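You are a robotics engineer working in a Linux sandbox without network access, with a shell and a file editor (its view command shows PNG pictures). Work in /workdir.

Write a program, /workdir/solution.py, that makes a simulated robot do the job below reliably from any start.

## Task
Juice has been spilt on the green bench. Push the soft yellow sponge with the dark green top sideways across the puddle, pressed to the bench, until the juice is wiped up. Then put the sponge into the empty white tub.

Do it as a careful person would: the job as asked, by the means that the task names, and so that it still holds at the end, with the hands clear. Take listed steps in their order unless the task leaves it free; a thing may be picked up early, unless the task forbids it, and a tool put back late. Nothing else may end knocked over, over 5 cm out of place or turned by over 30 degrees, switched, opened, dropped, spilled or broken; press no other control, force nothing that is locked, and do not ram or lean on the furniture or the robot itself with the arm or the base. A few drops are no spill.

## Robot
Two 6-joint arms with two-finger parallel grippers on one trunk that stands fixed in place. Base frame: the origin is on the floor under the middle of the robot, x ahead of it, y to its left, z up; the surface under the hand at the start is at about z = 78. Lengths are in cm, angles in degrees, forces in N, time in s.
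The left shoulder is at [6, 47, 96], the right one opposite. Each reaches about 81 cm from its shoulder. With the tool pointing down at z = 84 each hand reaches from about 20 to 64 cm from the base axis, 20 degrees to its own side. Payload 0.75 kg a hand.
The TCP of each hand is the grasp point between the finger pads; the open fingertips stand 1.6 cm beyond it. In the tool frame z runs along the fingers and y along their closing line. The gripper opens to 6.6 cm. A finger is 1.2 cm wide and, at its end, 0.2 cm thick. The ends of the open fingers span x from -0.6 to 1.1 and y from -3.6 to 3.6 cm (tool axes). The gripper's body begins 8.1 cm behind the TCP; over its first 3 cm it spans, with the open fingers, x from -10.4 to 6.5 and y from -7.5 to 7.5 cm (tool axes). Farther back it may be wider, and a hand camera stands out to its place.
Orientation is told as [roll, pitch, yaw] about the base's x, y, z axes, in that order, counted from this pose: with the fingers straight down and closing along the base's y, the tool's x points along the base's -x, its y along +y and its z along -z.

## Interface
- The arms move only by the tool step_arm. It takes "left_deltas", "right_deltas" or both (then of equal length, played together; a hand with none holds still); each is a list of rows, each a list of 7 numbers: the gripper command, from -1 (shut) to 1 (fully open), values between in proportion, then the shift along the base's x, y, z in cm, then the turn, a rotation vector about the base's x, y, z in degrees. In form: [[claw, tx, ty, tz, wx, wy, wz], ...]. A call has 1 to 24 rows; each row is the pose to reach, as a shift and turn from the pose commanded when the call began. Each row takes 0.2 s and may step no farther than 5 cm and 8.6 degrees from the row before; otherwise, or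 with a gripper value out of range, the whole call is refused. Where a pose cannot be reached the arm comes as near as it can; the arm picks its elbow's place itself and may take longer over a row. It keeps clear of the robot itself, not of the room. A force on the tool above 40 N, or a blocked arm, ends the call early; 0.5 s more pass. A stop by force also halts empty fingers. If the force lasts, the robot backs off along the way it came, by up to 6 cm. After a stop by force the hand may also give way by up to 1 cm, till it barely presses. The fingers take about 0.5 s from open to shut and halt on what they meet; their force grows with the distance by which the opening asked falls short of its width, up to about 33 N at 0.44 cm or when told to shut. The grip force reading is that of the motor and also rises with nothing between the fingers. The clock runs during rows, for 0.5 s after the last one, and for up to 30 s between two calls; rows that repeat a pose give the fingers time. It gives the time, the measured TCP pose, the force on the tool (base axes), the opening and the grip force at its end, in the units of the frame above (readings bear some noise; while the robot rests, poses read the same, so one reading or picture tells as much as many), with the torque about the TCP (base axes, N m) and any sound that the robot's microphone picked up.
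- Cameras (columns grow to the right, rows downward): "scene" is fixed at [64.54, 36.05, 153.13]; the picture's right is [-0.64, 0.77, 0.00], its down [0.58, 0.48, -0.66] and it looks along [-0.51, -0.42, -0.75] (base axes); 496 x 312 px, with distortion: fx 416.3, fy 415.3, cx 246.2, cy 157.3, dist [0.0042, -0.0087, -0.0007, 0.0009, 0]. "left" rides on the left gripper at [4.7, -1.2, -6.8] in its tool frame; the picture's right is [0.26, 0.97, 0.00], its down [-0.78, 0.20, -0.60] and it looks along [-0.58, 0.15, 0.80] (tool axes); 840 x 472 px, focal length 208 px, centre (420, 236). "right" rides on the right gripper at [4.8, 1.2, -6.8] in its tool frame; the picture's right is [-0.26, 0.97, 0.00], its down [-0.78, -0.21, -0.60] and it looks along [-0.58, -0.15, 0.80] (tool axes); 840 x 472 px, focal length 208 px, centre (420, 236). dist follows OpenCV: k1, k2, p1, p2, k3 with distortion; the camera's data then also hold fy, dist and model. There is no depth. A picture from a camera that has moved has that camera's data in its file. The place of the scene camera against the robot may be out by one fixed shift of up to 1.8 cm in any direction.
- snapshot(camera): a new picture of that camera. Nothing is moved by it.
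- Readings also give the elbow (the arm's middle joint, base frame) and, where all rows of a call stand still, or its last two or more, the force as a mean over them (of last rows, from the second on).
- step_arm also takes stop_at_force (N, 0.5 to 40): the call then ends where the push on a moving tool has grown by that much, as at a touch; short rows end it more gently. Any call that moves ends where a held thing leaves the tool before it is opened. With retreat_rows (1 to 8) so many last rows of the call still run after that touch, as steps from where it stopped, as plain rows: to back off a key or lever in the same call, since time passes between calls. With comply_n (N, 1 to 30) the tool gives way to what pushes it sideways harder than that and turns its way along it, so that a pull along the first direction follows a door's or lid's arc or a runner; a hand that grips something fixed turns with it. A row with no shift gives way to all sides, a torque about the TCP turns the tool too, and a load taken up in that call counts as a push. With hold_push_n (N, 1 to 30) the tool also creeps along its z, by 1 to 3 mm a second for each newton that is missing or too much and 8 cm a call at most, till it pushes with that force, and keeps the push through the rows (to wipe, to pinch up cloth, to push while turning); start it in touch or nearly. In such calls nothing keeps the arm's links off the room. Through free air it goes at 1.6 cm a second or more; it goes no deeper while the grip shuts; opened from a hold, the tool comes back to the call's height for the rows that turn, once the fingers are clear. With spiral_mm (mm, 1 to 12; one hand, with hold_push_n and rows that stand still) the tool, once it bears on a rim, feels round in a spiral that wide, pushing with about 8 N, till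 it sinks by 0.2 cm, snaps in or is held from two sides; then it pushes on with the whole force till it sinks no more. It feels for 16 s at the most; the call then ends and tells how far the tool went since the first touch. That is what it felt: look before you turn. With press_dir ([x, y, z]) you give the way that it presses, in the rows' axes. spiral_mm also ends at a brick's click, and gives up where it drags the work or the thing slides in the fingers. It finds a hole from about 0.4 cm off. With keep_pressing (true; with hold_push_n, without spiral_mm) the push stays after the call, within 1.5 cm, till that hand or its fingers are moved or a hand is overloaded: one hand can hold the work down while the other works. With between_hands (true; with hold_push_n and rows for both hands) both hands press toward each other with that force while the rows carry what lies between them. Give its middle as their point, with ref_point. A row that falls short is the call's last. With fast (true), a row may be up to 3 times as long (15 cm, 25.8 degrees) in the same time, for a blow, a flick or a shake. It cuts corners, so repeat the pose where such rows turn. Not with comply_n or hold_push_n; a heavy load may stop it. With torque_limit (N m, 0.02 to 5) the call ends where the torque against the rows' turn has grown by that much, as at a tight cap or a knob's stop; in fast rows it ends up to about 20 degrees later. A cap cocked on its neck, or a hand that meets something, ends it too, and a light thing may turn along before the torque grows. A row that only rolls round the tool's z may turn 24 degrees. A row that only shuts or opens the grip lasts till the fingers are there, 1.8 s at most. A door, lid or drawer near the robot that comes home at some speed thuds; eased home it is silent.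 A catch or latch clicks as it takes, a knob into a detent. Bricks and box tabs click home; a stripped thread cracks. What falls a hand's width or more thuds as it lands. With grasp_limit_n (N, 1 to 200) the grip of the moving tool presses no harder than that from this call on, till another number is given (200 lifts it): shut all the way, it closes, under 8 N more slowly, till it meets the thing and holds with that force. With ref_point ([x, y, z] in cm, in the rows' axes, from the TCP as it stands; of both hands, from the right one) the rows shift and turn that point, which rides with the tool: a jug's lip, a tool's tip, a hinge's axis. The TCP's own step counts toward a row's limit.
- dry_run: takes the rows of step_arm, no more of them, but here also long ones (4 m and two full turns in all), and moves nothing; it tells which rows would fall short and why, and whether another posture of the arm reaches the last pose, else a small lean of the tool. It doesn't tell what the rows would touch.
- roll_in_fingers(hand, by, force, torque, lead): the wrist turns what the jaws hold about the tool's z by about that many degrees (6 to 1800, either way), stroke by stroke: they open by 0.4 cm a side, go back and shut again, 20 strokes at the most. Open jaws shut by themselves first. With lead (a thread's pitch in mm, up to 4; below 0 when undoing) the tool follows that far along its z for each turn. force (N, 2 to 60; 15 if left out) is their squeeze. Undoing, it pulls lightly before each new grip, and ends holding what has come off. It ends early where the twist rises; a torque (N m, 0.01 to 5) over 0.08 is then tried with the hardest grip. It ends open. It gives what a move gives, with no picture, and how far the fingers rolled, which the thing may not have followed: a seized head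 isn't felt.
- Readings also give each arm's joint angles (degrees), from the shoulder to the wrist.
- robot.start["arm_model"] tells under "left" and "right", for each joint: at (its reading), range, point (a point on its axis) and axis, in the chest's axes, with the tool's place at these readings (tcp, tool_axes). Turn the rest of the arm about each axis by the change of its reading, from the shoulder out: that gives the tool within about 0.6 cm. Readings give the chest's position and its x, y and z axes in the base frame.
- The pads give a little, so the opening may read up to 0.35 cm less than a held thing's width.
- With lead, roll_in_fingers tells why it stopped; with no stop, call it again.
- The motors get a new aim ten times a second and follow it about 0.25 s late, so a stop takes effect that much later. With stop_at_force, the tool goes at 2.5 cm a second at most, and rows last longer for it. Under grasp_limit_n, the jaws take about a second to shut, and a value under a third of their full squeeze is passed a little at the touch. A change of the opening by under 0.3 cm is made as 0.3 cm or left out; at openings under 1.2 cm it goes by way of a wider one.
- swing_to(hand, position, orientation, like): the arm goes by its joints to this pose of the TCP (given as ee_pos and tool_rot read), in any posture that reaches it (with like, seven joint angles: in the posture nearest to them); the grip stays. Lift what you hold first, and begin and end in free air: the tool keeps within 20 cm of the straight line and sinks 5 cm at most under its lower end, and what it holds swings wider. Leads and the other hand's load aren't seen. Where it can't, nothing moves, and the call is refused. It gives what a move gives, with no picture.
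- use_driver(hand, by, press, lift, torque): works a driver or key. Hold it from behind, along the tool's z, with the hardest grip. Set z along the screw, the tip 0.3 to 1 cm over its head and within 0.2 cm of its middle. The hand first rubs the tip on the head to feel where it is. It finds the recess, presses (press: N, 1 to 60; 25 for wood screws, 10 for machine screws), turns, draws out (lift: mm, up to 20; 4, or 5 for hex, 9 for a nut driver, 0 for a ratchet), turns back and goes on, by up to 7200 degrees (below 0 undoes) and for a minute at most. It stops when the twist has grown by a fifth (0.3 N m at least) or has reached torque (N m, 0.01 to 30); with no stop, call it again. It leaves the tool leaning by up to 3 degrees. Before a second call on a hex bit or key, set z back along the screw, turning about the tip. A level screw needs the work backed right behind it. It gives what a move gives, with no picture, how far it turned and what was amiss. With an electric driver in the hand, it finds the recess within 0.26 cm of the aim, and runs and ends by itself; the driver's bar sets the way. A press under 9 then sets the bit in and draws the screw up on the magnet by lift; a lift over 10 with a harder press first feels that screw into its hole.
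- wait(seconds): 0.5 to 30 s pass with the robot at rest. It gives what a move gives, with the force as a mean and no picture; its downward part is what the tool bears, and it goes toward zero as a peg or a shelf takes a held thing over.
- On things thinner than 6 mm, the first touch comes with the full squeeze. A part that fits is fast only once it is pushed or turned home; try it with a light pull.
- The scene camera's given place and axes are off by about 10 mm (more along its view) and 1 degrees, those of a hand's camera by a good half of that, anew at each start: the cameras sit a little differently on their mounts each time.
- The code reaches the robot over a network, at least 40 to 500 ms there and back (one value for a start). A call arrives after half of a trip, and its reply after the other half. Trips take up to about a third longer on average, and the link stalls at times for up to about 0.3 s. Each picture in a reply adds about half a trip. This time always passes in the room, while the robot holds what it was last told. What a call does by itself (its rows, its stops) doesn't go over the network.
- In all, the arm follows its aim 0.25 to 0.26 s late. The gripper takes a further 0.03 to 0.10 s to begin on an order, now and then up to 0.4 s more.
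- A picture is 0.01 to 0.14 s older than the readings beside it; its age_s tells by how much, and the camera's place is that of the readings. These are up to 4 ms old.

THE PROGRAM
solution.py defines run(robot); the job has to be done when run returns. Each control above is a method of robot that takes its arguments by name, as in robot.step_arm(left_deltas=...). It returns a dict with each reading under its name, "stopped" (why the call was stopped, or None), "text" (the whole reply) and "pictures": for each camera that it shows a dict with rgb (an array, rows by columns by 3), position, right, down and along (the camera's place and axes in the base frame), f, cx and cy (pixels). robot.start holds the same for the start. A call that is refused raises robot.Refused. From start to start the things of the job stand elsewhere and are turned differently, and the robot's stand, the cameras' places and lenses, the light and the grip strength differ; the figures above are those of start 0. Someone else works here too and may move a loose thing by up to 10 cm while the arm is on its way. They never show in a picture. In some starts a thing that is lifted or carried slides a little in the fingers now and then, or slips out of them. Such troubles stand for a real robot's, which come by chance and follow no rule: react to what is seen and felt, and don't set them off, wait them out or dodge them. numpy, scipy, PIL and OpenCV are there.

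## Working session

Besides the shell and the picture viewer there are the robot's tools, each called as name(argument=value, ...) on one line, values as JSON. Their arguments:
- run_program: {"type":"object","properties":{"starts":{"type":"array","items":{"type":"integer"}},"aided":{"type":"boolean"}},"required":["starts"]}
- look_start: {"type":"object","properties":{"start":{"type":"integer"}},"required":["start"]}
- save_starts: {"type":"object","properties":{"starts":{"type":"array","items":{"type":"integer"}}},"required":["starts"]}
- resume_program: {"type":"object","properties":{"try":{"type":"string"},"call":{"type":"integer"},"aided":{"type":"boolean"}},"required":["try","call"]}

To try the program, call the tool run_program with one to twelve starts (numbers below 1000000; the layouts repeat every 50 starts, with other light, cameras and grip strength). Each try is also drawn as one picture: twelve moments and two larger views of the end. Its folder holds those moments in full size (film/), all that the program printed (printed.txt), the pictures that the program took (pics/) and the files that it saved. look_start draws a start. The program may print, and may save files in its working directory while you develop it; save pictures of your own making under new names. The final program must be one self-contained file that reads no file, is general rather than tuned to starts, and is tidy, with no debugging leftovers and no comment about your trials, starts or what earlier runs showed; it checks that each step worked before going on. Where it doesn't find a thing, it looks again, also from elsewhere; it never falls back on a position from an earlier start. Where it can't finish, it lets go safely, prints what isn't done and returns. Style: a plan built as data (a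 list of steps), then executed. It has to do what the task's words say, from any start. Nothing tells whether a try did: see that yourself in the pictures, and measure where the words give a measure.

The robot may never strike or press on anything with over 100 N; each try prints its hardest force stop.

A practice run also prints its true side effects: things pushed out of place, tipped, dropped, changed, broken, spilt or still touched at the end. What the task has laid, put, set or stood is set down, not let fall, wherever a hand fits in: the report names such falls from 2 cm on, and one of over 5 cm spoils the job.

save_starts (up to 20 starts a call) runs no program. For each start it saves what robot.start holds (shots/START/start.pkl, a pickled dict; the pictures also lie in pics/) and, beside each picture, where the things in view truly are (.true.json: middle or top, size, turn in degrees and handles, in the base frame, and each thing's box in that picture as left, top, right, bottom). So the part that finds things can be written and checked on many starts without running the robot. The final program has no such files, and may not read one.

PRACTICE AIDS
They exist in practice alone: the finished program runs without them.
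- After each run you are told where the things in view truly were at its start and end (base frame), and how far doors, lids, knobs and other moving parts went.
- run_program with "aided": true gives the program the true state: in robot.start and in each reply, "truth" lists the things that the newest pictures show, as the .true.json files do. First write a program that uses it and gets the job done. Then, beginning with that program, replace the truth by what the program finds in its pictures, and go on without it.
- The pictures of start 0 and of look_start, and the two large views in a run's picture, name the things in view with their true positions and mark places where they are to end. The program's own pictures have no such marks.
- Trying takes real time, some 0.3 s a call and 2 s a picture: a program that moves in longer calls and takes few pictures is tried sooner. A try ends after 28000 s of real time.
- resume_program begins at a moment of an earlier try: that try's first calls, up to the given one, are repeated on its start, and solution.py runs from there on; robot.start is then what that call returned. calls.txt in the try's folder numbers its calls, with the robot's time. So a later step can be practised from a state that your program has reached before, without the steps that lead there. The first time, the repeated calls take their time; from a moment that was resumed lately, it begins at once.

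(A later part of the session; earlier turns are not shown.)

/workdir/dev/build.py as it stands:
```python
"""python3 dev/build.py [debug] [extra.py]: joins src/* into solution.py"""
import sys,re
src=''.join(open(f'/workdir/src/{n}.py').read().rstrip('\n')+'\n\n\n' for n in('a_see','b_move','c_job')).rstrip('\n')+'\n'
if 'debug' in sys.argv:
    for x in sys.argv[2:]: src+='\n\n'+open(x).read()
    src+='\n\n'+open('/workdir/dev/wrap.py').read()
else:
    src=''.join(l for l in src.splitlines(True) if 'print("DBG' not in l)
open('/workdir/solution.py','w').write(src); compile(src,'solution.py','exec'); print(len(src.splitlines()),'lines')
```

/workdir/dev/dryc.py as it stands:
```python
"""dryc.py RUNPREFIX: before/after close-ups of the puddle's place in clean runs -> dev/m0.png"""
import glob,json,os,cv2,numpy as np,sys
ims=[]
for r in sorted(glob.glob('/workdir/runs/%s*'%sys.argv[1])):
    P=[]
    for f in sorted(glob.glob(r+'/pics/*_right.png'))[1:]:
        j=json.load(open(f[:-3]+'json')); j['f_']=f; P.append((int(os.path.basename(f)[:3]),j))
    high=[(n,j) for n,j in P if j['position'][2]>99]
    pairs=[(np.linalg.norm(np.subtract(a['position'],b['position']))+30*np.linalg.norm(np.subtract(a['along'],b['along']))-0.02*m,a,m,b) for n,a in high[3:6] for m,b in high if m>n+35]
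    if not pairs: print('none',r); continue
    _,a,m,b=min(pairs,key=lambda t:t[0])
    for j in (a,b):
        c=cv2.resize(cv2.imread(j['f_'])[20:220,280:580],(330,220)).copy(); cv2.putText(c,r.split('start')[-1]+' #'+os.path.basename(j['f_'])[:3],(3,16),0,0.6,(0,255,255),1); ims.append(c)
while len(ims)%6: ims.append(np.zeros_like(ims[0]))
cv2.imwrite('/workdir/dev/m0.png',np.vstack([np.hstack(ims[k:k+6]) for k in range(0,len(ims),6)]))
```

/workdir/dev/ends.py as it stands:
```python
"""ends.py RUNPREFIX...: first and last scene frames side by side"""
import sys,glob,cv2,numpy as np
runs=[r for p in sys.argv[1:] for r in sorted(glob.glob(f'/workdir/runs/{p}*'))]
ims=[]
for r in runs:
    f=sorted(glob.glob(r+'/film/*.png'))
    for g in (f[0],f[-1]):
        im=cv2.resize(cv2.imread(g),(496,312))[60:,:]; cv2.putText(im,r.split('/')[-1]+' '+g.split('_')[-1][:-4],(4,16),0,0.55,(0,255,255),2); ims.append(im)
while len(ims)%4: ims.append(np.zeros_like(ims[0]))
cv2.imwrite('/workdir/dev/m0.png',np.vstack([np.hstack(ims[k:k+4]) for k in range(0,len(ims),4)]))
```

```bash
cd /workdir; python3 dev/ends.py 054; python3 -c "
import cv2; a=cv2.imread('dev/m0.png'); cv2.imwrite('dev/m1.png',cv2.resize(a,None,fx=0.75,fy=0.75,interpolation=cv2.INTER_AREA))"; python3 dev/dryc.py 054;  python3 -c "
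import cv2; a=cv2.imread('dev/m0.png'); cv2.imwrite('dev/m0.png',cv2.resize(a,None,fx=0.75,fy=0.75,interpolation=cv2.INTER_AREA))"
```

```text
(no output)
```

View /workdir/dev/m1.png

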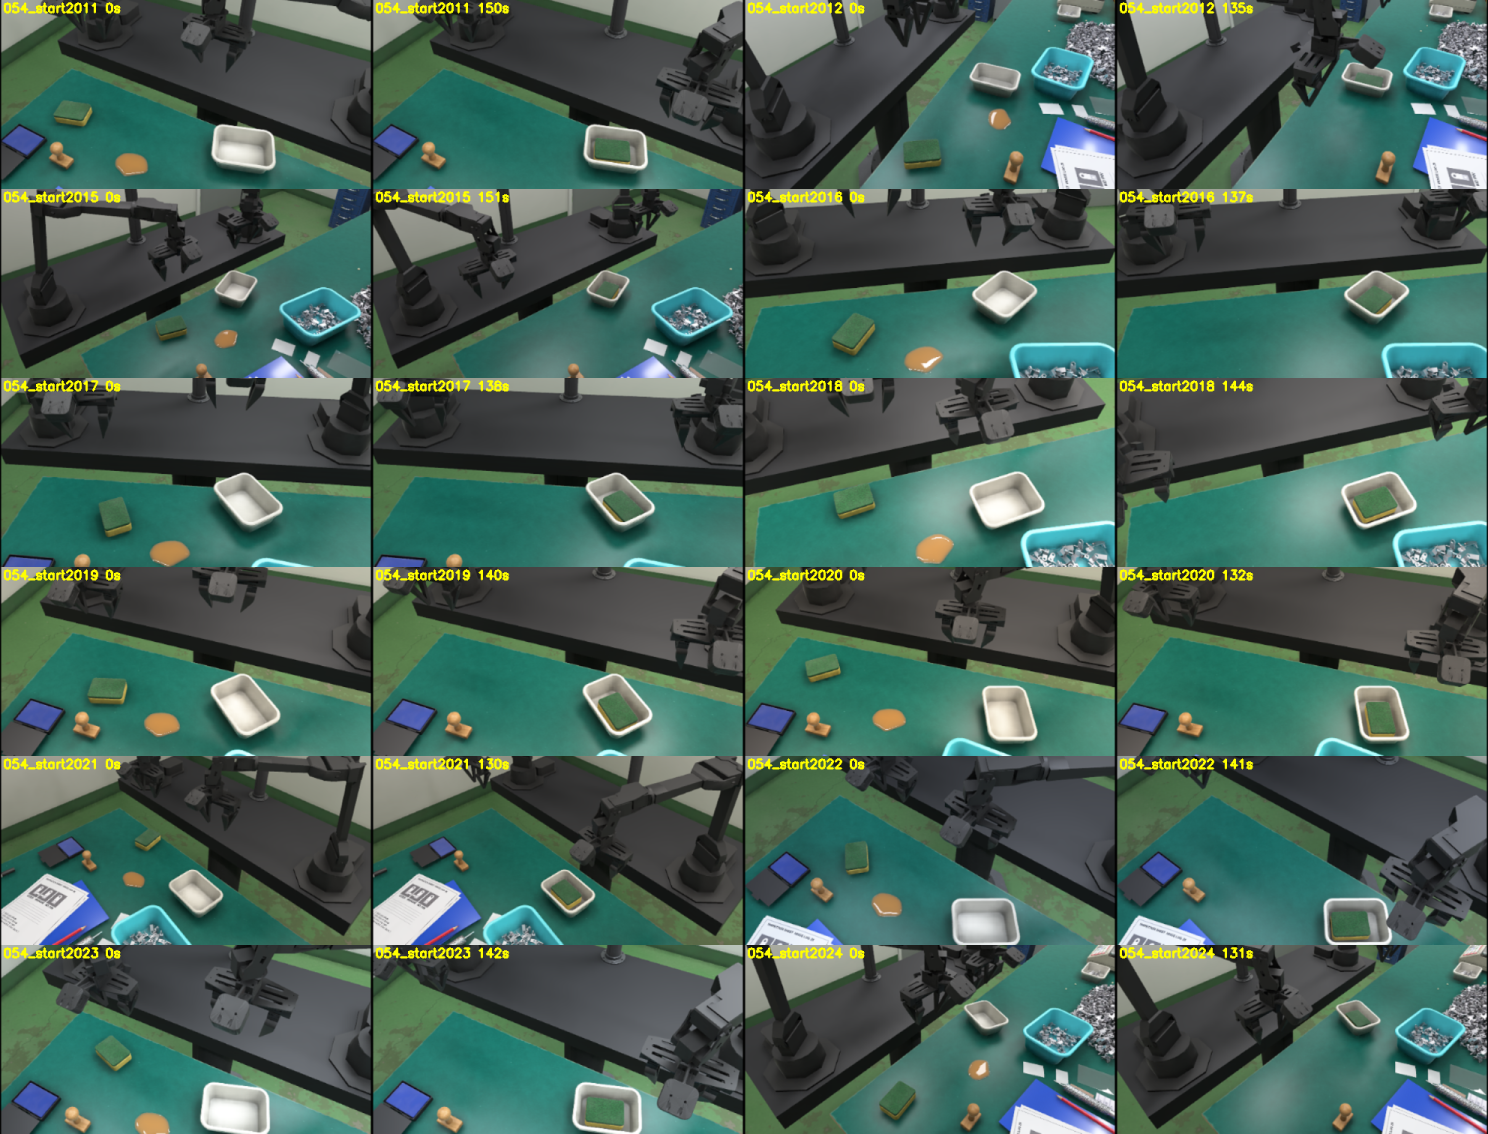

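View /workdir/dev/m0.png

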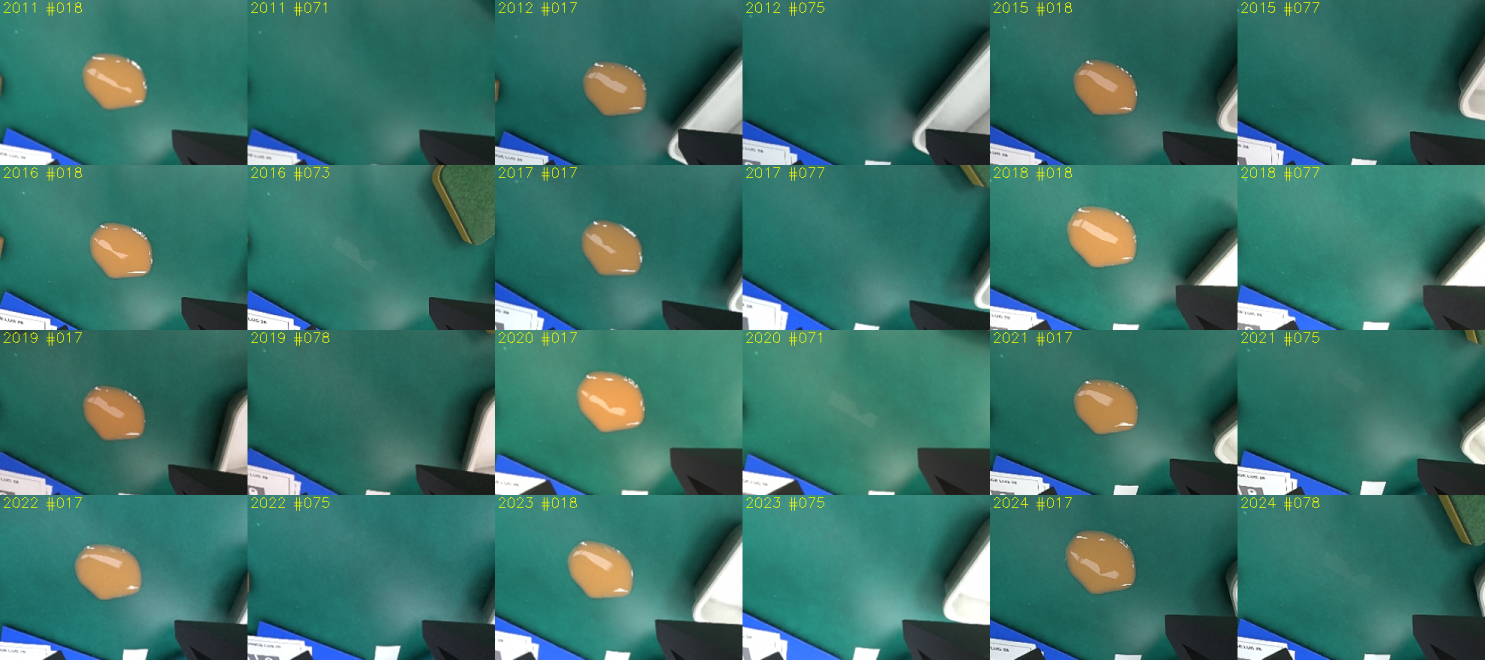

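run_program(starts=[2026,2027,2028,2029,2030,2031,2032,2036,2037,2038,2040,2041])

```text
start 2026: the program ran to its end; ended at 194 s after 138 calls; force stops 1, the hardest at 40 N; side effects: none; picture: runs/055_start2026/film.png
truly, at the start (base frame, cm): sponge middle [32.7, -8.3, 79.6]; spare tub middle [34.9, 33.1, 80.7], turned 150.0 degrees; rubber stamp middle [54.0, -15.0, 81.9], turned -90.0 degrees; hinge lug middle [54.2, 26.0, 79.4], turned -39.0 degrees; hinge lug middle [54.8, 30.5, 79.2], turned 116.0 degrees; hinge lug middle [55.8, 31.1, 80.1], turned -62.0 degrees; hinge lug middle [55.7, 27.9, 79.2], turned 125.0 degrees; hinge lug middle [55.8, 25.7, 79.2], turned 178.0 degrees; hinge lug middle [54.7, 32.3, 78.6], turned -112.0 degrees; hinge lug middle [58.1, 27.4, 80.3], turned -43.0 degrees; hinge lug middle [57.9, 23.1, 79.2], turned -18.0 degrees; hinge lug middle [54.2, 35.0, 79.7], turned 165.0 degrees; hinge lug middle [58.4, 26.5, 79.4], turned 1.0 degrees; hinge lug middle [59.0, 22.7, 79.5], turned 93.0 degrees; hinge lug middle [56.0, 34.5, 80.0], turned 118.0 degrees; hinge lug middle [56.8, 30.2, 78.5], turned -178.0 degrees
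truly, at the end (base frame, cm): sponge middle [35.9, 32.8, 80.0]; spare tub middle [34.9, 33.1, 80.7], turned 150.0 degrees; hinge lug middle [54.8, 30.5, 79.2], turned 116.0 degrees; hinge lug middle [55.8, 31.1, 80.1], turned -62.0 degrees; hinge lug middle [54.7, 32.3, 78.6], turned -112.0 degrees; hinge lug middle [54.2, 26.0, 79.4], turned -39.0 degrees; hinge lug middle [54.2, 35.0, 79.7], turned 165.0 degrees; hinge lug middle [56.0, 34.5, 80.0], turned 118.0 degrees; hinge lug middle [55.7, 27.9, 79.2], turned 125.0 degrees; hinge lug middle [55.6, 36.7, 79.9], turned -76.0 degrees; hinge lug middle [56.5, 33.0, 78.6], turned 100.0 degrees; hinge lug middle [56.8, 30.2, 78.5], turned -178.0 degrees; ink pad middle [54.6, -29.0, 78.9], turned 90.0 degrees; hinge lug middle [56.0, 39.8, 78.9], turned -92.0 degrees; hinge lug middle [58.1, 27.4, 80.3], turned -43.0 degrees; hinge lug middle [56.4, 35.0, 79.2], turned -140.0 degrees
truly, parts that move: ink pad lid turns from 0 (shut) to 180 (open) degrees: 180 at the start, 180 to 180 on the way, 180 at the end
Could not wipe the juice up: a move was stopped (stopped in row 4 (right hand): the force on the tool passed its limit at 40 N (the readings are from after the stop); the commanded pose is now the measured one).
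The juice is wiped up and the sponge is in the tub.

start 2027: the program ran to its end; ended at 130 s after 100 calls; force stops 0; side effects: none; picture: runs/055_start2027/film.png
truly, at the start (base frame, cm): sponge middle [34.8, -29.4, 79.6]; spare tub middle [39.2, 14.4, 80.7], turned -63.0 degrees; rubber stamp middle [59.0, -25.0, 81.9], turned -90.0 degrees; hinge lug middle [59.2, 14.3, 79.8], turned 56.0 degrees; hinge lug middle [59.4, 13.1, 78.6], turned 59.0 degrees; hinge lug middle [59.2, 16.0, 79.4], turned -39.0 degrees; hinge lug middle [59.8, 20.5, 79.2], turned 116.0 degrees; hinge lug middle [60.8, 15.7, 79.2], turned 178.0 degrees; hinge lug middle [60.7, 17.9, 79.2], turned 125.0 degrees; hinge lug middle [62.9, 13.1, 79.2], turned -18.0 degrees; ink pad middle [59.6, -39.0, 78.9], turned 90.0 degrees; hinge lug middle [64.0, 13.1, 79.8], turned 178.0 degrees; white paper scrap middle [64.5, 4.5, 78.1], its own corners [[68.5, 3.6, 78.0], [66.4, 8.1, 78.0], [60.5, 5.4, 78.0], [62.6, 0.9, 78.0]], 100% lying open; hinge lug middle [64.7, 14.7, 79.8], turned 20.0 degrees
truly, at the end (base frame, cm): sponge middle [39.3, 13.7, 80.0]; spare tub middle [39.1, 14.4, 80.7], turned -63.0 degrees; rubber stamp middle [59.0, -25.0, 81.9], turned -90.0 degrees; ink pad middle [59.6, -39.0, 78.9], turned 90.0 degrees; hinge lug middle [59.8, 20.5, 79.2], turned 116.0 degrees; hinge lug middle [61.5, 23.0, 78.6], turned 100.0 degrees; hinge lug middle [59.2, 16.0, 79.4], turned -39.0 degrees; hinge lug middle [59.2, 14.3, 79.8], turned 56.0 degrees; hinge lug middle [60.7, 17.9, 79.2], turned 125.0 degrees; turquoise parts tub middle [64.7, 20.8, 81.7], turned 82.0 degrees; hinge lug middle [63.4, 20.8, 79.2], turned -86.0 degrees;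 hinge lug middle [65.0, 24.4, 79.4], turned -65.0 degrees; hinge lug middle [65.1, 26.3, 79.2], turned -72.0 degrees; hinge lug middle [65.6, 29.2, 79.8], turned -125.0 degrees; hinge lug middle [59.4, 13.1, 78.6], turned 59.0 degrees; hinge lug middle [65.7, 27.4, 79.7], turned 171.0 degrees
truly, parts that move: ink pad lid turns from 0 (shut) to 180 (open) degrees: 180 at the start, 180 to 180 on the way, 180 at the end
The juice is wiped up and the sponge is in the tub.

start 2028: the program ran to its end; ended at 160 s after 101 calls; force stops 0; side effects: none; picture: runs/055_start2028/film.png
truly, at the start (base frame, cm): sponge middle [34.1, -17.5, 79.6]; spare tub middle [31.9, 18.7, 80.7], turned -19.0 degrees; rubber stamp middle [54.0, -20.0, 81.9], turned -90.0 degrees; hinge lug middle [58.1, 22.4, 80.3], turned -43.0 degrees; hinge lug middle [59.0, 18.1, 79.8], turned 178.0 degrees; hinge lug middle [59.7, 19.7, 79.8], turned 20.0 degrees; hinge lug middle [58.9, 22.6, 78.6], turned 169.0 degrees; hinge lug middle [60.6, 17.3, 79.7], turned 99.0 degrees; white paper scrap middle [59.5, 9.5, 78.1], its own corners [[63.5, 8.6, 78.0], [61.4, 13.1, 78.0], [55.5, 10.4, 78.0], [57.6, 5.9, 78.0]], 100% lying open; turquoise parts tub middle [59.7, 25.8, 81.7], turned 82.0 degrees; hinge lug middle [58.8, 24.7, 79.6], turned -165.0 degrees; hinge lug middle [58.4, 25.8, 79.2], turned -86.0 degrees; hinge lug middle [59.4, 25.1, 79.2], turned -164.0 degrees; hinge lug middle [62.2, 18.5, 78.5], turned 28.0 degrees; ink pad middle [54.6, -34.0, 78.9], turned 90.0 degrees; hinge lug middle [63.1, 16.8, 78.6], turned 111.0 degrees
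truly, at the end (base frame, cm): sponge middle [32.4, 18.6, 80.0]; spare tub middle [31.9, 18.7, 80.7], turned -19.0 degrees; hinge lug middle [56.0, 34.8, 78.9], turned -92.0 degrees; ink pad middle [54.6, -34.0, 78.9], turned 90.0 degrees; rubber stamp middle [54.0, -20.0, 81.9], turned -90.0 degrees; turquoise parts tub middle [59.7, 25.8, 81.7], turned 82.0 degrees; hinge lug middle [60.0, 29.4, 79.4], turned -65.0 degrees; hinge lug middle [60.6, 34.2, 79.8], turned -125.0 degrees; hinge lug middle [60.7, 32.4, 79.7], turned 171.0 degrees; hinge lug middle [59.0, 17.7, 79.5], turned 93.0 degrees; ink pad lid middle [62.0, -34.0, 79.5], turned to 180.0 degrees (shut 0.0, open 180.0); hinge lug middle [63.4, 30.5, 78.6], turned -75.0 degrees; hinge lug middle [60.6, 17.3, 79.7], turned 99.0 degrees; hinge lug middle [63.6, 32.4, 79.4], turned 168.0 degrees; hinge lug middle [59.7, 49.6, 79.3], turned 98.0 degrees; hinge lug middle [63.1, 45.8, 79.2], turned 4.0 degrees
truly, parts that move: ink pad lid turns from 0 (shut) to 180 (open) degrees: 180 at the start, 180 to 180 on the way, 180 at the end
The juice is wiped up and the sponge is in the tub.

start 2029: the program ran to its end; ended at 143 s after 99 calls; force stops 0; side effects: none; picture: runs/055_start2029/film.png
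truly, at the start (base frame, cm): sponge middle [37.4, -17.9, 79.6]; spare tub middle [37.1, 20.0, 80.7], turned 105.0 degrees; hinge lug middle [54.2, 21.0, 79.4], turned -39.0 degrees; hinge lug middle [54.8, 25.5, 79.2], turned 116.0 degrees; hinge lug middle [55.8, 26.1, 80.1], turned -62.0 degrees; hinge lug middle [55.7, 22.9, 79.2], turned 125.0 degrees; hinge lug middle [54.7, 27.3, 78.6], turned -112.0 degrees; hinge lug middle [54.2, 30.0, 79.7], turned 165.0 degrees; hinge lug middle [58.1, 22.4, 80.3], turned -43.0 degrees; hinge lug middle [56.0, 29.5, 80.0], turned 118.0 degrees; hinge lug middle [57.9, 18.1, 79.2], turned -18.0 degrees; hinge lug middle [56.8, 25.2, 78.5], turned -178.0 degrees; hinge lug middle [58.4, 21.5, 79.4], turned 1.0 degrees; hinge lug middle [56.5, 28.0, 78.6], turned 100.0 degrees; hinge lug middle [59.0, 17.7, 79.5], turned 93.0 degrees; turquoise parts tub middle [59.7, 25.8, 81.7], turned 82.0 degrees
truly, at the end (base frame, cm): sponge middle [37.3, 19.4, 80.0]; spare tub middle [37.1, 20.0, 80.7], turned 105.0 degrees; hinge lug middle [54.2, 30.0, 79.7], turned 165.0 degrees; hinge lug middle [54.7, 27.3, 78.6], turned -112.0 degrees; hinge lug middle [54.8, 25.5, 79.2], turned 116.0 degrees; hinge lug middle [55.8, 26.1, 80.1], turned -62.0 degrees; hinge lug middle [56.0, 29.5, 80.0], turned 118.0 degrees; hinge lug middle [55.6, 31.7, 79.9], turned -76.0 degrees; hinge lug middle [56.0, 34.8, 78.9], turned -92.0 degrees; hinge lug middle [54.2, 21.0, 79.4], turned -39.0 degrees; hinge lug middle [56.5, 28.0, 78.6], turned 100.0 degrees; ink pad middle [54.6, -34.0, 78.9], turned 90.0 degrees; rubber stamp middle [54.0, -20.0, 81.9], turned -90.0 degrees; hinge lug middle [56.4, 30.0, 79.2], turned -140.0 degrees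; hinge lug middle [56.8, 25.2, 78.5], turned -178.0 degrees; hinge lug middle [55.7, 22.9, 79.2], turned 125.0 degrees
truly, parts that move: ink pad lid turns from 0 (shut) to 180 (open) degrees: 180 at the start, 180 to 180 on the way, 180 at the end
The juice is wiped up and the sponge is in the tub.

start 2030: the program ran to its end; ended at 138 s after 98 calls; force stops 0; side effects: none; picture: runs/055_start2030/film.png
truly, at the start (base frame, cm): sponge middle [42.5, -31.3, 79.6]; spare tub middle [34.5, 25.6, 80.7], turned -136.0 degrees; rubber stamp middle [54.0, -20.0, 81.9], turned -90.0 degrees; ink pad middle [54.6, -34.0, 78.9], turned 90.0 degrees; ink pad lid middle [62.0, -34.0, 79.5], turned to 180.0 degrees (shut 0.0, open 180.0); white paper scrap middle [59.5, 9.5, 78.1], its own corners [[63.5, 8.6, 78.0], [61.4, 13.1, 78.0], [55.5, 10.4, 78.0], [57.6, 5.9, 78.0]], 100% lying open; hinge lug middle [59.0, 18.1, 79.8], turned 178.0 degrees; hinge lug middle [59.7, 19.7, 79.8], turned 20.0 degrees; turquoise parts tub middle [59.7, 25.8, 81.7], turned 82.0 degrees
truly, at the end (base frame, cm): sponge middle [35.0, 26.4, 80.0]; spare tub middle [34.5, 25.6, 80.7], turned -136.0 degrees; hinge lug middle [56.0, 29.5, 80.0], turned 118.0 degrees; ink pad middle [54.6, -34.0, 78.9], turned 90.0 degrees; rubber stamp middle [54.0, -20.0, 81.9], turned -90.0 degrees; turquoise parts tub middle [59.7, 25.8, 81.7], turned 82.0 degrees; hinge lug middle [59.1, 30.8, 79.8], turned -39.0 degrees; hinge lug middle [58.1, 22.4, 80.3], turned -43.0 degrees; hinge lug middle [58.6, 33.5, 78.5], turned -130.0 degrees; hinge lug middle [59.4, 25.1, 79.2], turned -164.0 degrees; hinge lug middle [58.8, 24.7, 79.6], turned -165.0 degrees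; hinge lug middle [60.0, 29.4, 79.4], turned -65.0 degrees; hinge lug middle [58.9, 22.6, 78.6], turned 169.0 degrees; hinge lug middle [60.1, 31.3, 79.2], turned -72.0 degrees; hinge lug middle [60.7, 32.4, 79.7], turned 171.0 degrees; hinge lug middle [60.6, 34.2, 79.8], turned -125.0 degrees
truly, parts that move: ink pad lid turns from 0 (shut) to 180 (open) degrees: 180 at the start, 180 to 180 on the way, 180 at the end
The juice is wiped up and the sponge is in the tub.

start 2031: the program ran to its end; ended at 133 s after 99 calls; force stops 0; side effects: none; picture: runs/055_start2031/film.png
truly, at the start (base frame, cm): sponge middle [27.6, -10.9, 79.6]; spare tub middle [34.0, 30.5, 80.7], turned 12.0 degrees; hinge lug middle [54.2, 24.3, 79.8], turned 56.0 degrees; hinge lug middle [54.2, 26.0, 79.4], turned -39.0 degrees; hinge lug middle [54.8, 30.5, 79.2], turned 116.0 degrees; hinge lug middle [55.8, 31.1, 80.1], turned -62.0 degrees; hinge lug middle [54.7, 32.3, 78.6], turned -112.0 degrees; hinge lug middle [55.7, 27.9, 79.2], turned 125.0 degrees; hinge lug middle [55.8, 25.7, 79.2], turned 178.0 degrees; hinge lug middle [54.2, 35.0, 79.7], turned 165.0 degrees; hinge lug middle [58.1, 27.4, 80.3], turned -43.0 degrees; hinge lug middle [56.0, 34.5, 80.0], turned 118.0 degrees; hinge lug middle [56.8, 30.2, 78.5], turned -178.0 degrees; turquoise parts tub middle [59.7, 30.8, 81.7], turned 82.0 degrees; hinge lug middle [57.9, 23.1, 79.2], turned -18.0 degrees; hinge lug middle [58.4, 26.5, 79.4], turned 1.0 degrees
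truly, at the end (base frame, cm): sponge middle [34.2, 31.2, 80.0]; spare tub middle [34.0, 30.8, 80.7], turned 13.0 degrees; hinge lug middle [54.8, 30.5, 79.2], turned 116.0 degrees; hinge lug middle [55.8, 31.1, 80.1], turned -62.0 degrees; hinge lug middle [54.7, 32.3, 78.6], turned -112.0 degrees; hinge lug middle [54.2, 24.3, 79.8], turned 56.0 degrees; hinge lug middle [54.2, 26.0, 79.4], turned -39.0 degrees; hinge lug middle [54.2, 35.0, 79.7], turned 165.0 degrees; hinge lug middle [56.0, 34.5, 80.0], turned 118.0 degrees; hinge lug middle [55.7, 27.9, 79.2], turned 125.0 degrees; hinge lug middle [55.6, 36.7, 79.9], turned -76.0 degrees; ink pad middle [54.6, -29.0, 78.9], turned 90.0 degrees; hinge lug middle [56.5, 33.0, 78.6], turned 100.0 degrees; hinge lug middle [56.8, 30.2, 78.5], turned -178.0 degrees; hinge lug middle [56.0, 39.8, 78.9], turned -92.0 degrees; hinge lug middle [55.8, 25.7, 79.2], turned 178.0 degrees
truly, parts that move: ink pad lid turns from 0 (shut) to 180 (open) degrees: 180 at the start, 180 to 180 on the way, 180 at the end
The juice is wiped up and the sponge is in the tub.

start 2032: the program ran to its end; ended at 134 s after 101 calls; force stops 0; side effects: none; picture: runs/055_start2032/film.png
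truly, at the start (base frame, cm): sponge middle [37.0, -24.9, 79.6]; spare tub middle [30.2, 4.6, 80.7], turned 75.0 degrees; hinge lug middle [54.8, 20.5, 79.2], turned 116.0 degrees; hinge lug middle [55.8, 21.1, 80.1], turned -62.0 degrees; rubber stamp middle [54.0, -25.0, 81.9], turned -90.0 degrees; hinge lug middle [54.7, 22.3, 78.6], turned -112.0 degrees; hinge lug middle [58.1, 17.4, 80.3], turned -43.0 degrees; white paper scrap middle [59.5, 4.5, 78.1], its own corners [[63.5, 3.6, 78.0], [61.4, 8.1, 78.0], [55.5, 5.4, 78.0], [57.6, 0.9, 78.0]], 100% lying open; hinge lug middle [59.0, 13.1, 79.8], turned 178.0 degrees; hinge lug middle [59.7, 14.7, 79.8], turned 20.0 degrees; hinge lug middle [56.8, 20.2, 78.5], turned -178.0 degrees; hinge lug middle [54.2, 25.0, 79.7], turned 165.0 degrees; hinge lug middle [56.0, 24.5, 80.0], turned 118.0 degrees; hinge lug middle [58.9, 17.6, 78.6], turned 169.0 degrees; hinge lug middle [56.5, 23.0, 78.6], turned 100.0 degrees; turquoise parts tub middle [59.7, 20.8, 81.7], turned 82.0 degrees
truly, at the end (base frame, cm): sponge middle [29.6, 3.9, 80.0]; spare tub middle [30.2, 4.7, 80.7], turned 75.0 degrees; rubber stamp middle [54.0, -25.0, 81.9], turned -90.0 degrees; hinge lug middle [54.2, 25.0, 79.7], turned 165.0 degrees; hinge lug middle [56.0, 29.8, 78.9], turned -92.0 degrees; hinge lug middle [54.7, 22.3, 78.6], turned -112.0 degrees; hinge lug middle [55.6, 26.7, 79.9], turned -76.0 degrees; ink pad middle [54.6, -39.0, 78.9], turned 90.0 degrees; hinge lug middle [55.8, 21.1, 80.1], turned -62.0 degrees; hinge lug middle [56.0, 24.5, 80.0], turned 118.0 degrees; hinge lug middle [54.8, 20.5, 79.2], turned 116.0 degrees; hinge lug middle [56.5, 23.0, 78.6], turned 100.0 degrees; hinge lug middle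 [56.4, 25.0, 79.2], turned -140.0 degrees; hinge lug middle [58.6, 28.5, 78.5], turned -130.0 degrees; hinge lug middle [59.1, 25.8, 79.8], turned -39.0 degrees; hinge lug middle [56.8, 20.2, 78.5], turned -178.0 degrees
truly, parts that move: ink pad lid turns from 0 (shut) to 180 (open) degrees: 180 at the start, 180 to 180 on the way, 180 at the end
The juice is wiped up and the sponge is in the tub.

start 2036: the program ran to its end; ended at 153 s after 98 calls; force stops 0; side effects: none; picture: runs/055_start2036/film.png
truly, at the start (base frame, cm): sponge middle [30.7, -28.1, 79.6]; spare tub middle [34.5, 10.7, 80.7], turned 60.0 degrees; rubber stamp middle [54.0, -25.0, 81.9], turned -90.0 degrees; ink pad middle [54.6, -39.0, 78.9], turned 90.0 degrees; hinge lug middle [55.8, 21.1, 80.1], turned -62.0 degrees; hinge lug middle [58.1, 17.4, 80.3], turned -43.0 degrees; ink pad lid middle [62.0, -39.0, 79.5], turned to 180.0 degrees (shut 0.0, open 180.0); hinge lug middle [59.0, 13.1, 79.8], turned 178.0 degrees; white paper scrap middle [59.5, 4.5, 78.1], its own corners [[63.5, 3.6, 78.0], [61.4, 8.1, 78.0], [55.5, 5.4, 78.0], [57.6, 0.9, 78.0]], 100% lying open; hinge lug middle [56.8, 20.2, 78.5], turned -178.0 degrees; hinge lug middle [59.7, 14.7, 79.8], turned 20.0 degrees; hinge lug middle [56.0, 24.5, 80.0], turned 118.0 degrees; hinge lug middle [56.5, 23.0, 78.6], turned 100.0 degrees; hinge lug middle [58.9, 17.6, 78.6], turned 169.0 degrees; turquoise parts tub middle [59.7, 20.8, 81.7], turned 82.0 degrees; hinge lug middle [58.8, 19.7, 79.6], turned -165.0 degrees
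truly, at the end (base frame, cm): sponge middle [33.8, 10.2, 80.0]; spare tub middle [34.4, 10.8, 80.7], turned 59.0 degrees; rubber stamp middle [54.0, -25.0, 81.9], turned -90.0 degrees; hinge lug middle [56.0, 29.8, 78.9], turned -92.0 degrees; hinge lug middle [56.0, 24.5, 80.0], turned 118.0 degrees; hinge lug middle [56.5, 23.0, 78.6], turned 100.0 degrees; ink pad middle [54.6, -39.0, 78.9], turned 90.0 degrees; hinge lug middle [59.1, 25.8, 79.8], turned -39.0 degrees; turquoise parts tub middle [59.7, 20.8, 81.7], turned 82.0 degrees; hinge lug middle [58.1, 17.4, 80.3], turned -43.0 degrees; hinge lug middle [58.4, 20.8, 79.2], turned -86.0 degrees; hinge lug middle [60.0, 24.4, 79.4], turned -65.0 degrees; hinge lug middle [60.1, 26.3, 79.2], turned -72.0 degrees; hinge lug middle [60.6, 29.2, 79.8], turned -125.0 degrees; hinge lug middle [60.7, 27.4, 79.7], turned 171.0 degrees; hinge lug middle [59.4, 20.1, 79.2], turned -164.0 degrees
truly, parts that move: ink pad lid turns from 0 (shut) to 180 (open) degrees: 180 at the start, 180 to 180 on the way, 180 at the end
The juice is wiped up and the sponge is in the tub.

start 2037: the program ran to its end; ended at 158 s after 100 calls; force stops 0; side effects: none; picture: runs/055_start2037/film.png
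truly, at the start (base frame, cm): sponge middle [33.3, -21.1, 79.6]; spare tub middle [34.3, 17.6, 80.7], turned 81.0 degrees; rubber stamp middle [59.0, -20.0, 81.9], turned -90.0 degrees; hinge lug middle [64.0, 18.1, 79.8], turned 178.0 degrees; hinge lug middle [64.7, 19.7, 79.8], turned 20.0 degrees; turquoise parts tub middle [64.7, 25.8, 81.7], turned 82.0 degrees; hinge lug middle [63.9, 22.6, 78.6], turned 169.0 degrees; ink pad middle [59.6, -34.0, 78.9], turned 90.0 degrees; hinge lug middle [65.6, 17.3, 79.7], turned 99.0 degrees; white paper scrap middle [64.5, 9.5, 78.1], its own corners [[68.5, 8.6, 78.0], [66.4, 13.1, 78.0], [60.5, 10.4, 78.0], [62.6, 5.9, 78.0]], 100% lying open; hinge lug middle [63.8, 24.7, 79.6], turned -165.0 degrees; hinge lug middle [64.4, 25.1, 79.2], turned -164.0 degrees; hinge lug middle [67.2, 18.5, 78.5], turned 28.0 degrees; hinge lug middle [68.1, 16.8, 78.6], turned 111.0 degrees
truly, at the end (base frame, cm): sponge middle [34.1, 17.0, 80.0]; spare tub middle [34.3, 17.6, 80.7], turned 81.0 degrees; ink pad middle [59.6, -34.0, 78.9], turned 90.0 degrees; rubber stamp middle [59.0, -20.0, 81.9], turned -90.0 degrees; hinge lug middle [64.1, 30.8, 79.8], turned -39.0 degrees; turquoise parts tub middle [64.7, 25.8, 81.7], turned 82.0 degrees; hinge lug middle [65.0, 29.4, 79.4], turned -65.0 degrees; hinge lug middle [65.1, 31.3, 79.2], turned -72.0 degrees; hinge lug middle [65.6, 34.2, 79.8], turned -125.0 degrees; hinge lug middle [65.7, 32.4, 79.7], turned 171.0 degrees; hinge lug middle [67.5, 29.9, 79.8], turned -13.0 degrees; ink pad lid middle [67.0, -34.0, 79.5], turned to 180.0 degrees (shut 0.0, open 180.0); hinge lug middle [68.4, 30.5, 78.6], turned -75.0 degrees; hinge lug middle [68.8, 22.2, 79.4],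 turned -37.0 degrees; hinge lug middle [68.6, 32.4, 79.4], turned 168.0 degrees; hinge lug middle [64.7, 49.6, 79.3], turned 98.0 degrees
truly, parts that move: ink pad lid turns from 0 (shut) to 180 (open) degrees: 180 at the start, 180 to 180 on the way, 180 at the end
The juice is wiped up and the sponge is in the tub.

start 2038: the program ran to its end; ended at 205 s after 136 calls; force stops 1, the hardest at 40 N; side effects: none; picture: runs/055_start2038/film.png
truly, at the start (base frame, cm): sponge middle [36.0, -18.6, 79.6]; spare tub middle [32.3, 26.1, 80.7], turned -3.0 degrees; hinge lug middle [55.8, 25.7, 79.2], turned 178.0 degrees; hinge lug middle [57.9, 23.1, 79.2], turned -18.0 degrees; hinge lug middle [59.0, 22.7, 79.5], turned 93.0 degrees; hinge lug middle [58.1, 27.4, 80.3], turned -43.0 degrees; hinge lug middle [58.4, 26.5, 79.4], turned 1.0 degrees; hinge lug middle [59.0, 23.1, 79.8], turned 178.0 degrees; hinge lug middle [56.8, 30.2, 78.5], turned -178.0 degrees; hinge lug middle [59.7, 24.7, 79.8], turned 20.0 degrees; turquoise parts tub middle [59.7, 30.8, 81.7], turned 82.0 degrees; hinge lug middle [60.6, 22.3, 79.7], turned 99.0 degrees; hinge lug middle [58.9, 27.6, 78.6], turned 169.0 degrees; white paper scrap middle [59.5, 14.5, 78.1], its own corners [[63.5, 13.6, 78.0], [61.4, 18.1, 78.0], [55.5, 15.4, 78.0], [57.6, 10.9, 78.0]], 100% lying open; hinge lug middle [58.8, 29.7, 79.6], turned -165.0 degrees; hinge lug middle [58.4, 30.8, 79.2], turned -86.0 degrees
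truly, at the end (base frame, cm): sponge middle [33.1, 26.1, 80.0]; spare tub middle [32.3, 26.1, 80.7], turned -3.0 degrees; ink pad middle [54.6, -29.0, 78.9], turned 90.0 degrees; turquoise parts tub middle [59.7, 30.8, 81.7], turned 82.0 degrees; hinge lug middle [58.9, 27.6, 78.6], turned 169.0 degrees; hinge lug middle [58.8, 29.7, 79.6], turned -165.0 degrees; rubber stamp middle [54.0, -15.0, 81.9], turned -90.0 degrees; hinge lug middle [59.0, 22.7, 79.5], turned 93.0 degrees; hinge lug middle [59.7, 24.7, 79.8], turned 20.0 degrees; hinge lug middle [59.0, 23.1, 79.8], turned 178.0 degrees; hinge lug middle [60.6, 22.3, 79.7], turned 99.0 degrees; hinge lug middle [62.2, 23.5, 78.5], turned 28.0 degrees; ink pad lid middle [62.0, -29.0, 79.5], turned to 180.0 degrees (shut 0.0, open 180.0); hinge lug middle [63.4, 35.5, 78.6], turned -75.0 degrees; hinge lug middle [63.8, 27.2, 79.4], turned -37.0 degrees; hinge lug middle [64.1, 29.5, 78.6], turned -41.0 degrees
truly, parts that move: ink pad lid turns from 0 (shut) to 180 (open) degrees: 180 at the start, 180 to 180 on the way, 180 at the end
Could not wipe the juice up: a move was stopped (stopped in row 4 (right hand): the force on the tool passed its limit at 40 N (the readings are from after the stop); the commanded pose is now the measured one).
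The juice is wiped up and the sponge is in the tub.

start 2040: the program ran to its end; ended at 134 s after 97 calls; force stops 0; side effects: none; picture: runs/055_start2040/film.png
truly, at the start (base frame, cm): sponge middle [36.0, -28.1, 79.6]; spare tub middle [34.8, 15.0, 80.7], turned -19.0 degrees; rubber stamp middle [54.0, -20.0, 81.9], turned -90.0 degrees; hinge lug middle [54.2, 19.3, 79.8], turned 56.0 degrees; hinge lug middle [54.2, 21.0, 79.4], turned -39.0 degrees; hinge lug middle [55.8, 20.7, 79.2], turned 178.0 degrees; hinge lug middle [55.7, 22.9, 79.2], turned 125.0 degrees; white paper scrap middle [59.5, 9.5, 78.1], its own corners [[63.5, 8.6, 78.0], [61.4, 13.1, 78.0], [55.5, 10.4, 78.0], [57.6, 5.9, 78.0]], 100% lying open; hinge lug middle [54.8, 25.5, 79.2], turned 116.0 degrees; ink pad middle [54.6, -34.0, 78.9], turned 90.0 degrees; hinge lug middle [55.8, 26.1, 80.1], turned -62.0 degrees; hinge lug middle [59.0, 18.1, 79.8], turned 178.0 degrees; hinge lug middle [58.4, 21.5, 79.4], turned 1.0 degrees; hinge lug middle [58.1, 22.4, 80.3], turned -43.0 degrees; hinge lug middle [59.7, 19.7, 79.8], turned 20.0 degrees; hinge lug middle [54.7, 27.3, 78.6], turned -112.0 degrees
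truly, at the end (base frame, cm): sponge middle [35.6, 15.3, 80.0]; spare tub middle [34.8, 15.0, 80.7], turned -19.0 degrees; hinge lug middle [54.2, 30.0, 79.7], turned 165.0 degrees; hinge lug middle [54.7, 27.3, 78.6], turned -112.0 degrees; hinge lug middle [54.8, 25.5, 79.2], turned 116.0 degrees; hinge lug middle [55.8, 26.1, 80.1], turned -62.0 degrees; hinge lug middle [56.0, 29.5, 80.0], turned 118.0 degrees; hinge lug middle [55.6, 31.7, 79.9], turned -76.0 degrees; hinge lug middle [56.0, 34.8, 78.9], turned -92.0 degrees; hinge lug middle [54.2, 21.0, 79.4], turned -39.0 degrees; ink pad middle [54.6, -34.0, 78.9], turned 90.0 degrees; rubber stamp middle [54.0, -20.0, 81.9], turned -90.0 degrees; hinge lug middle [54.2, 19.3, 79.8], turned 56.0 degrees; hinge lug middle [56.5, 28.0, 78.6], turned 100.0 degrees; hinge lug middle [56.4, 30.0, 79.2], turned -140.0 degrees; hinge lug middle [55.7, 22.9, 79.2], turned 125.0 degrees
truly, parts that move: ink pad lid turns from 0 (shut) to 180 (open) degrees: 180 at the start, 180 to 180 on the way, 180 at the end
The juice is wiped up and the sponge is in the tub.

start 2041: the program ran to its end; ended at 139 s after 99 calls; force stops 0; side effects: none; picture: runs/055_start2041/film.png
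truly, at the start (base frame, cm): sponge middle [29.8, -5.6, 79.6]; spare tub middle [29.2, 18.3, 80.7], turned 4.0 degrees; rubber stamp middle [54.0, -15.0, 81.9], turned -90.0 degrees; hinge lug middle [55.8, 25.7, 79.2], turned 178.0 degrees; hinge lug middle [58.1, 27.4, 80.3], turned -43.0 degrees; hinge lug middle [57.9, 23.1, 79.2], turned -18.0 degrees; hinge lug middle [58.4, 26.5, 79.4], turned 1.0 degrees; hinge lug middle [59.0, 22.7, 79.5], turned 93.0 degrees; hinge lug middle [56.8, 30.2, 78.5], turned -178.0 degrees; turquoise parts tub middle [59.7, 30.8, 81.7], turned 82.0 degrees; hinge lug middle [59.0, 23.1, 79.8], turned 178.0 degrees; hinge lug middle [59.7, 24.7, 79.8], turned 20.0 degrees; hinge lug middle [58.9, 27.6, 78.6], turned 169.0 degrees; hinge lug middle [58.8, 29.7, 79.6], turned -165.0 degrees; hinge lug middle [60.6, 22.3, 79.7], turned 99.0 degrees; hinge lug middle [58.4, 30.8, 79.2], turned -86.0 degrees
truly, at the end (base frame, cm): sponge middle [29.9, 18.3, 80.0]; spare tub middle [29.2, 18.3, 80.7], turned 4.0 degrees; ink pad middle [54.6, -29.0, 78.9], turned 90.0 degrees; hinge lug middle [56.0, 39.8, 78.9], turned -92.0 degrees; turquoise parts tub middle [59.7, 30.8, 81.7], turned 82.0 degrees; rubber stamp middle [54.0, -15.0, 81.9], turned -90.0 degrees; hinge lug middle [58.8, 29.7, 79.6], turned -165.0 degrees; hinge lug middle [59.4, 30.1, 79.2], turned -164.0 degrees; hinge lug middle [60.0, 34.4, 79.4], turned -65.0 degrees; hinge lug middle [60.7, 37.4, 79.7], turned 171.0 degrees; hinge lug middle [62.2, 32.6, 79.3], turned -129.0 degrees; hinge lug middle [62.1, 31.6, 78.6], turned -129.0 degrees; hinge lug middle [60.6, 39.2, 79.8], turned -125.0 degrees; hinge lug middle [62.5, 34.9, 79.8], turned -13.0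 degrees; hinge lug middle [63.1, 30.1, 79.3], turned -24.0 degrees; hinge lug middle [63.4, 35.5, 78.6], turned -75.0 degrees
truly, parts that move: ink pad lid turns from 0 (shut) to 180 (open) degrees: 180 at the start, 180 to 180 on the way, 180 at the end
The juice is wiped up and the sponge is in the tub.
```

```bash
cd /workdir; python3 dev/build.py debug; sed -n 30,52p runs/055_start2026/calls.txt | tr '\n' ';'; echo; sed -n 30,52p runs/055_start2038/calls.txt | tr '\n' ';'
```

```text
1194 lines
30 37.5 s step_arm;31 38.6 s step_arm;32 39.7 s step_arm;33 39.9 s snapshot;34 43.1 s step_arm;35 43.3 s snapshot;36 45.1 s step_arm;37 47.0 s step_arm;38 47.2 s snapshot;39 51.6 s step_arm;40 53.7 s step_arm;41 53.9 s snapshot;42 55.5 s step_arm;43 57.0 s step_arm;44 58.5 s step_arm;45 61.6 s step_arm;46 63.1 s step_arm;47 64.0 s step_arm;48 65.5 s step_arm;49 65.7 s snapshot;50 66.9 s step_arm;51 68.0 s step_arm;52 69.3 s step_arm;
30 38.7 s step_arm;31 39.9 s step_arm;32 40.1 s snapshot;33 43.8 s step_arm;34 44.0 s snapshot;35 45.6 s step_arm;36 47.6 s step_arm;37 47.8 s snapshot;38 52.2 s step_arm;39 54.4 s step_arm;40 54.7 s snapshot;41 56.4 s step_arm;42 57.8 s step_arm;43 59.4 s step_arm;44 63.8 s step_arm;45 65.5 s step_arm;46 67.4 s step_arm;47 67.7 s snapshot;48 69.1 s step_arm;49 70.3 s step_arm;50 71.6 s step_arm;51 73.2 s step_arm;52 73.5 s snapshot;
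```

run_program(starts=[2026,2038])

```text
start 2026: the program ran to its end; ended at 139 s after 98 calls; force stops 0; side effects: none; picture: runs/056_start2026/film.png
truly, at the start (base frame, cm): sponge middle [32.7, -8.3, 79.6]; spare tub middle [34.9, 33.1, 80.7], turned 150.0 degrees; rubber stamp middle [54.0, -15.0, 81.9], turned -90.0 degrees; hinge lug middle [54.2, 26.0, 79.4], turned -39.0 degrees; hinge lug middle [54.8, 30.5, 79.2], turned 116.0 degrees; hinge lug middle [55.8, 31.1, 80.1], turned -62.0 degrees; hinge lug middle [55.7, 27.9, 79.2], turned 125.0 degrees; hinge lug middle [55.8, 25.7, 79.2], turned 178.0 degrees; hinge lug middle [54.7, 32.3, 78.6], turned -112.0 degrees; hinge lug middle [58.1, 27.4, 80.3], turned -43.0 degrees; hinge lug middle [57.9, 23.1, 79.2], turned -18.0 degrees; hinge lug middle [54.2, 35.0, 79.7], turned 165.0 degrees; hinge lug middle [58.4, 26.5, 79.4], turned 1.0 degrees; hinge lug middle [59.0, 22.7, 79.5], turned 93.0 degrees; hinge lug middle [56.0, 34.5, 80.0], turned 118.0 degrees; hinge lug middle [56.8, 30.2, 78.5], turned -178.0 degrees
truly, at the end (base frame, cm): sponge middle [35.7, 32.7, 80.0]; spare tub middle [34.9, 33.1, 80.7], turned 150.0 degrees; hinge lug middle [54.8, 30.5, 79.2], turned 116.0 degrees; hinge lug middle [55.8, 31.1, 80.1], turned -62.0 degrees; hinge lug middle [54.7, 32.3, 78.6], turned -112.0 degrees; hinge lug middle [54.2, 26.0, 79.4], turned -39.0 degrees; hinge lug middle [54.2, 35.0, 79.7], turned 165.0 degrees; hinge lug middle [56.0, 34.5, 80.0], turned 118.0 degrees; hinge lug middle [55.7, 27.9, 79.2], turned 125.0 degrees; hinge lug middle [55.6, 36.7, 79.9], turned -76.0 degrees; hinge lug middle [56.5, 33.0, 78.6], turned 100.0 degrees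; hinge lug middle [56.8, 30.2, 78.5], turned -178.0 degrees; ink pad middle [54.6, -29.0, 78.9], turned 90.0 degrees; hinge lug middle [56.0, 39.8, 78.9], turned -92.0 degrees; hinge lug middle [58.1, 27.4, 80.3], turned -43.0 degrees; hinge lug middle [56.4, 35.0, 79.2], turned -140.0 degrees
truly, parts that move: ink pad lid turns from 0 (shut) to 180 (open) degrees: 180 at the start, 180 to 180 on the way, 180 at the end
The juice is wiped up and the sponge is in the tub.

start 2038: the program ran to its end; ended at 149 s after 99 calls; force stops 0; side effects: none; picture: runs/056_start2038/film.png
truly, at the start (base frame, cm): sponge middle [36.0, -18.6, 79.6]; spare tub middle [32.3, 26.1, 80.7], turned -3.0 degrees; hinge lug middle [55.8, 25.7, 79.2], turned 178.0 degrees; hinge lug middle [57.9, 23.1, 79.2], turned -18.0 degrees; hinge lug middle [59.0, 22.7, 79.5], turned 93.0 degrees; hinge lug middle [58.1, 27.4, 80.3], turned -43.0 degrees; hinge lug middle [58.4, 26.5, 79.4], turned 1.0 degrees; hinge lug middle [59.0, 23.1, 79.8], turned 178.0 degrees; hinge lug middle [56.8, 30.2, 78.5], turned -178.0 degrees; hinge lug middle [59.7, 24.7, 79.8], turned 20.0 degrees; turquoise parts tub middle [59.7, 30.8, 81.7], turned 82.0 degrees; hinge lug middle [60.6, 22.3, 79.7], turned 99.0 degrees; hinge lug middle [58.9, 27.6, 78.6], turned 169.0 degrees; white paper scrap middle [59.5, 14.5, 78.1], its own corners [[63.5, 13.6, 78.0], [61.4, 18.1, 78.0], [55.5, 15.4, 78.0], [57.6, 10.9, 78.0]], 100% lying open; hinge lug middle [58.8, 29.7, 79.6], turned -165.0 degrees; hinge lug middle [58.4, 30.8, 79.2], turned -86.0 degrees
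truly, at the end (base frame, cm): sponge middle [32.4, 26.5, 80.0]; spare tub middle [32.3, 26.2, 80.7], turned -3.0 degrees; ink pad middle [54.6, -29.0, 78.9], turned 90.0 degrees; turquoise parts tub middle [59.7, 30.8, 81.7], turned 82.0 degrees; rubber stamp middle [54.0, -15.0, 81.9], turned -90.0 degrees; hinge lug middle [58.9, 27.6, 78.6], turned 169.0 degrees; hinge lug middle [58.8, 29.7, 79.6], turned -165.0 degrees; hinge lug middle [59.7, 24.7, 79.8], turned 20.0 degrees; hinge lug middle [59.0, 22.7, 79.5], turned 93.0 degrees; hinge lug middle [59.0, 23.1, 79.8], turned 178.0 degrees; hinge lug middle [60.6, 22.3, 79.7], turned 99.0 degrees; hinge lug middle [62.2, 23.5, 78.5], turned 28.0 degrees; hinge lug middle [63.4, 35.5, 78.6], turned -75.0 degrees; ink pad lid middle [62.0, -29.0, 79.5], turned to 180.0 degrees (shut 0.0, open 180.0); hinge lug middle [63.8, 27.2, 79.4], turned -37.0 degrees; hinge lug middle [64.1, 29.5, 78.6], turned -41.0 degrees
truly, parts that move: ink pad lid turns from 0 (shut) to 180 (open) degrees: 180 at the start, 180 to 180 on the way, 180 at the end
The juice is wiped up and the sponge is in the tub.
```

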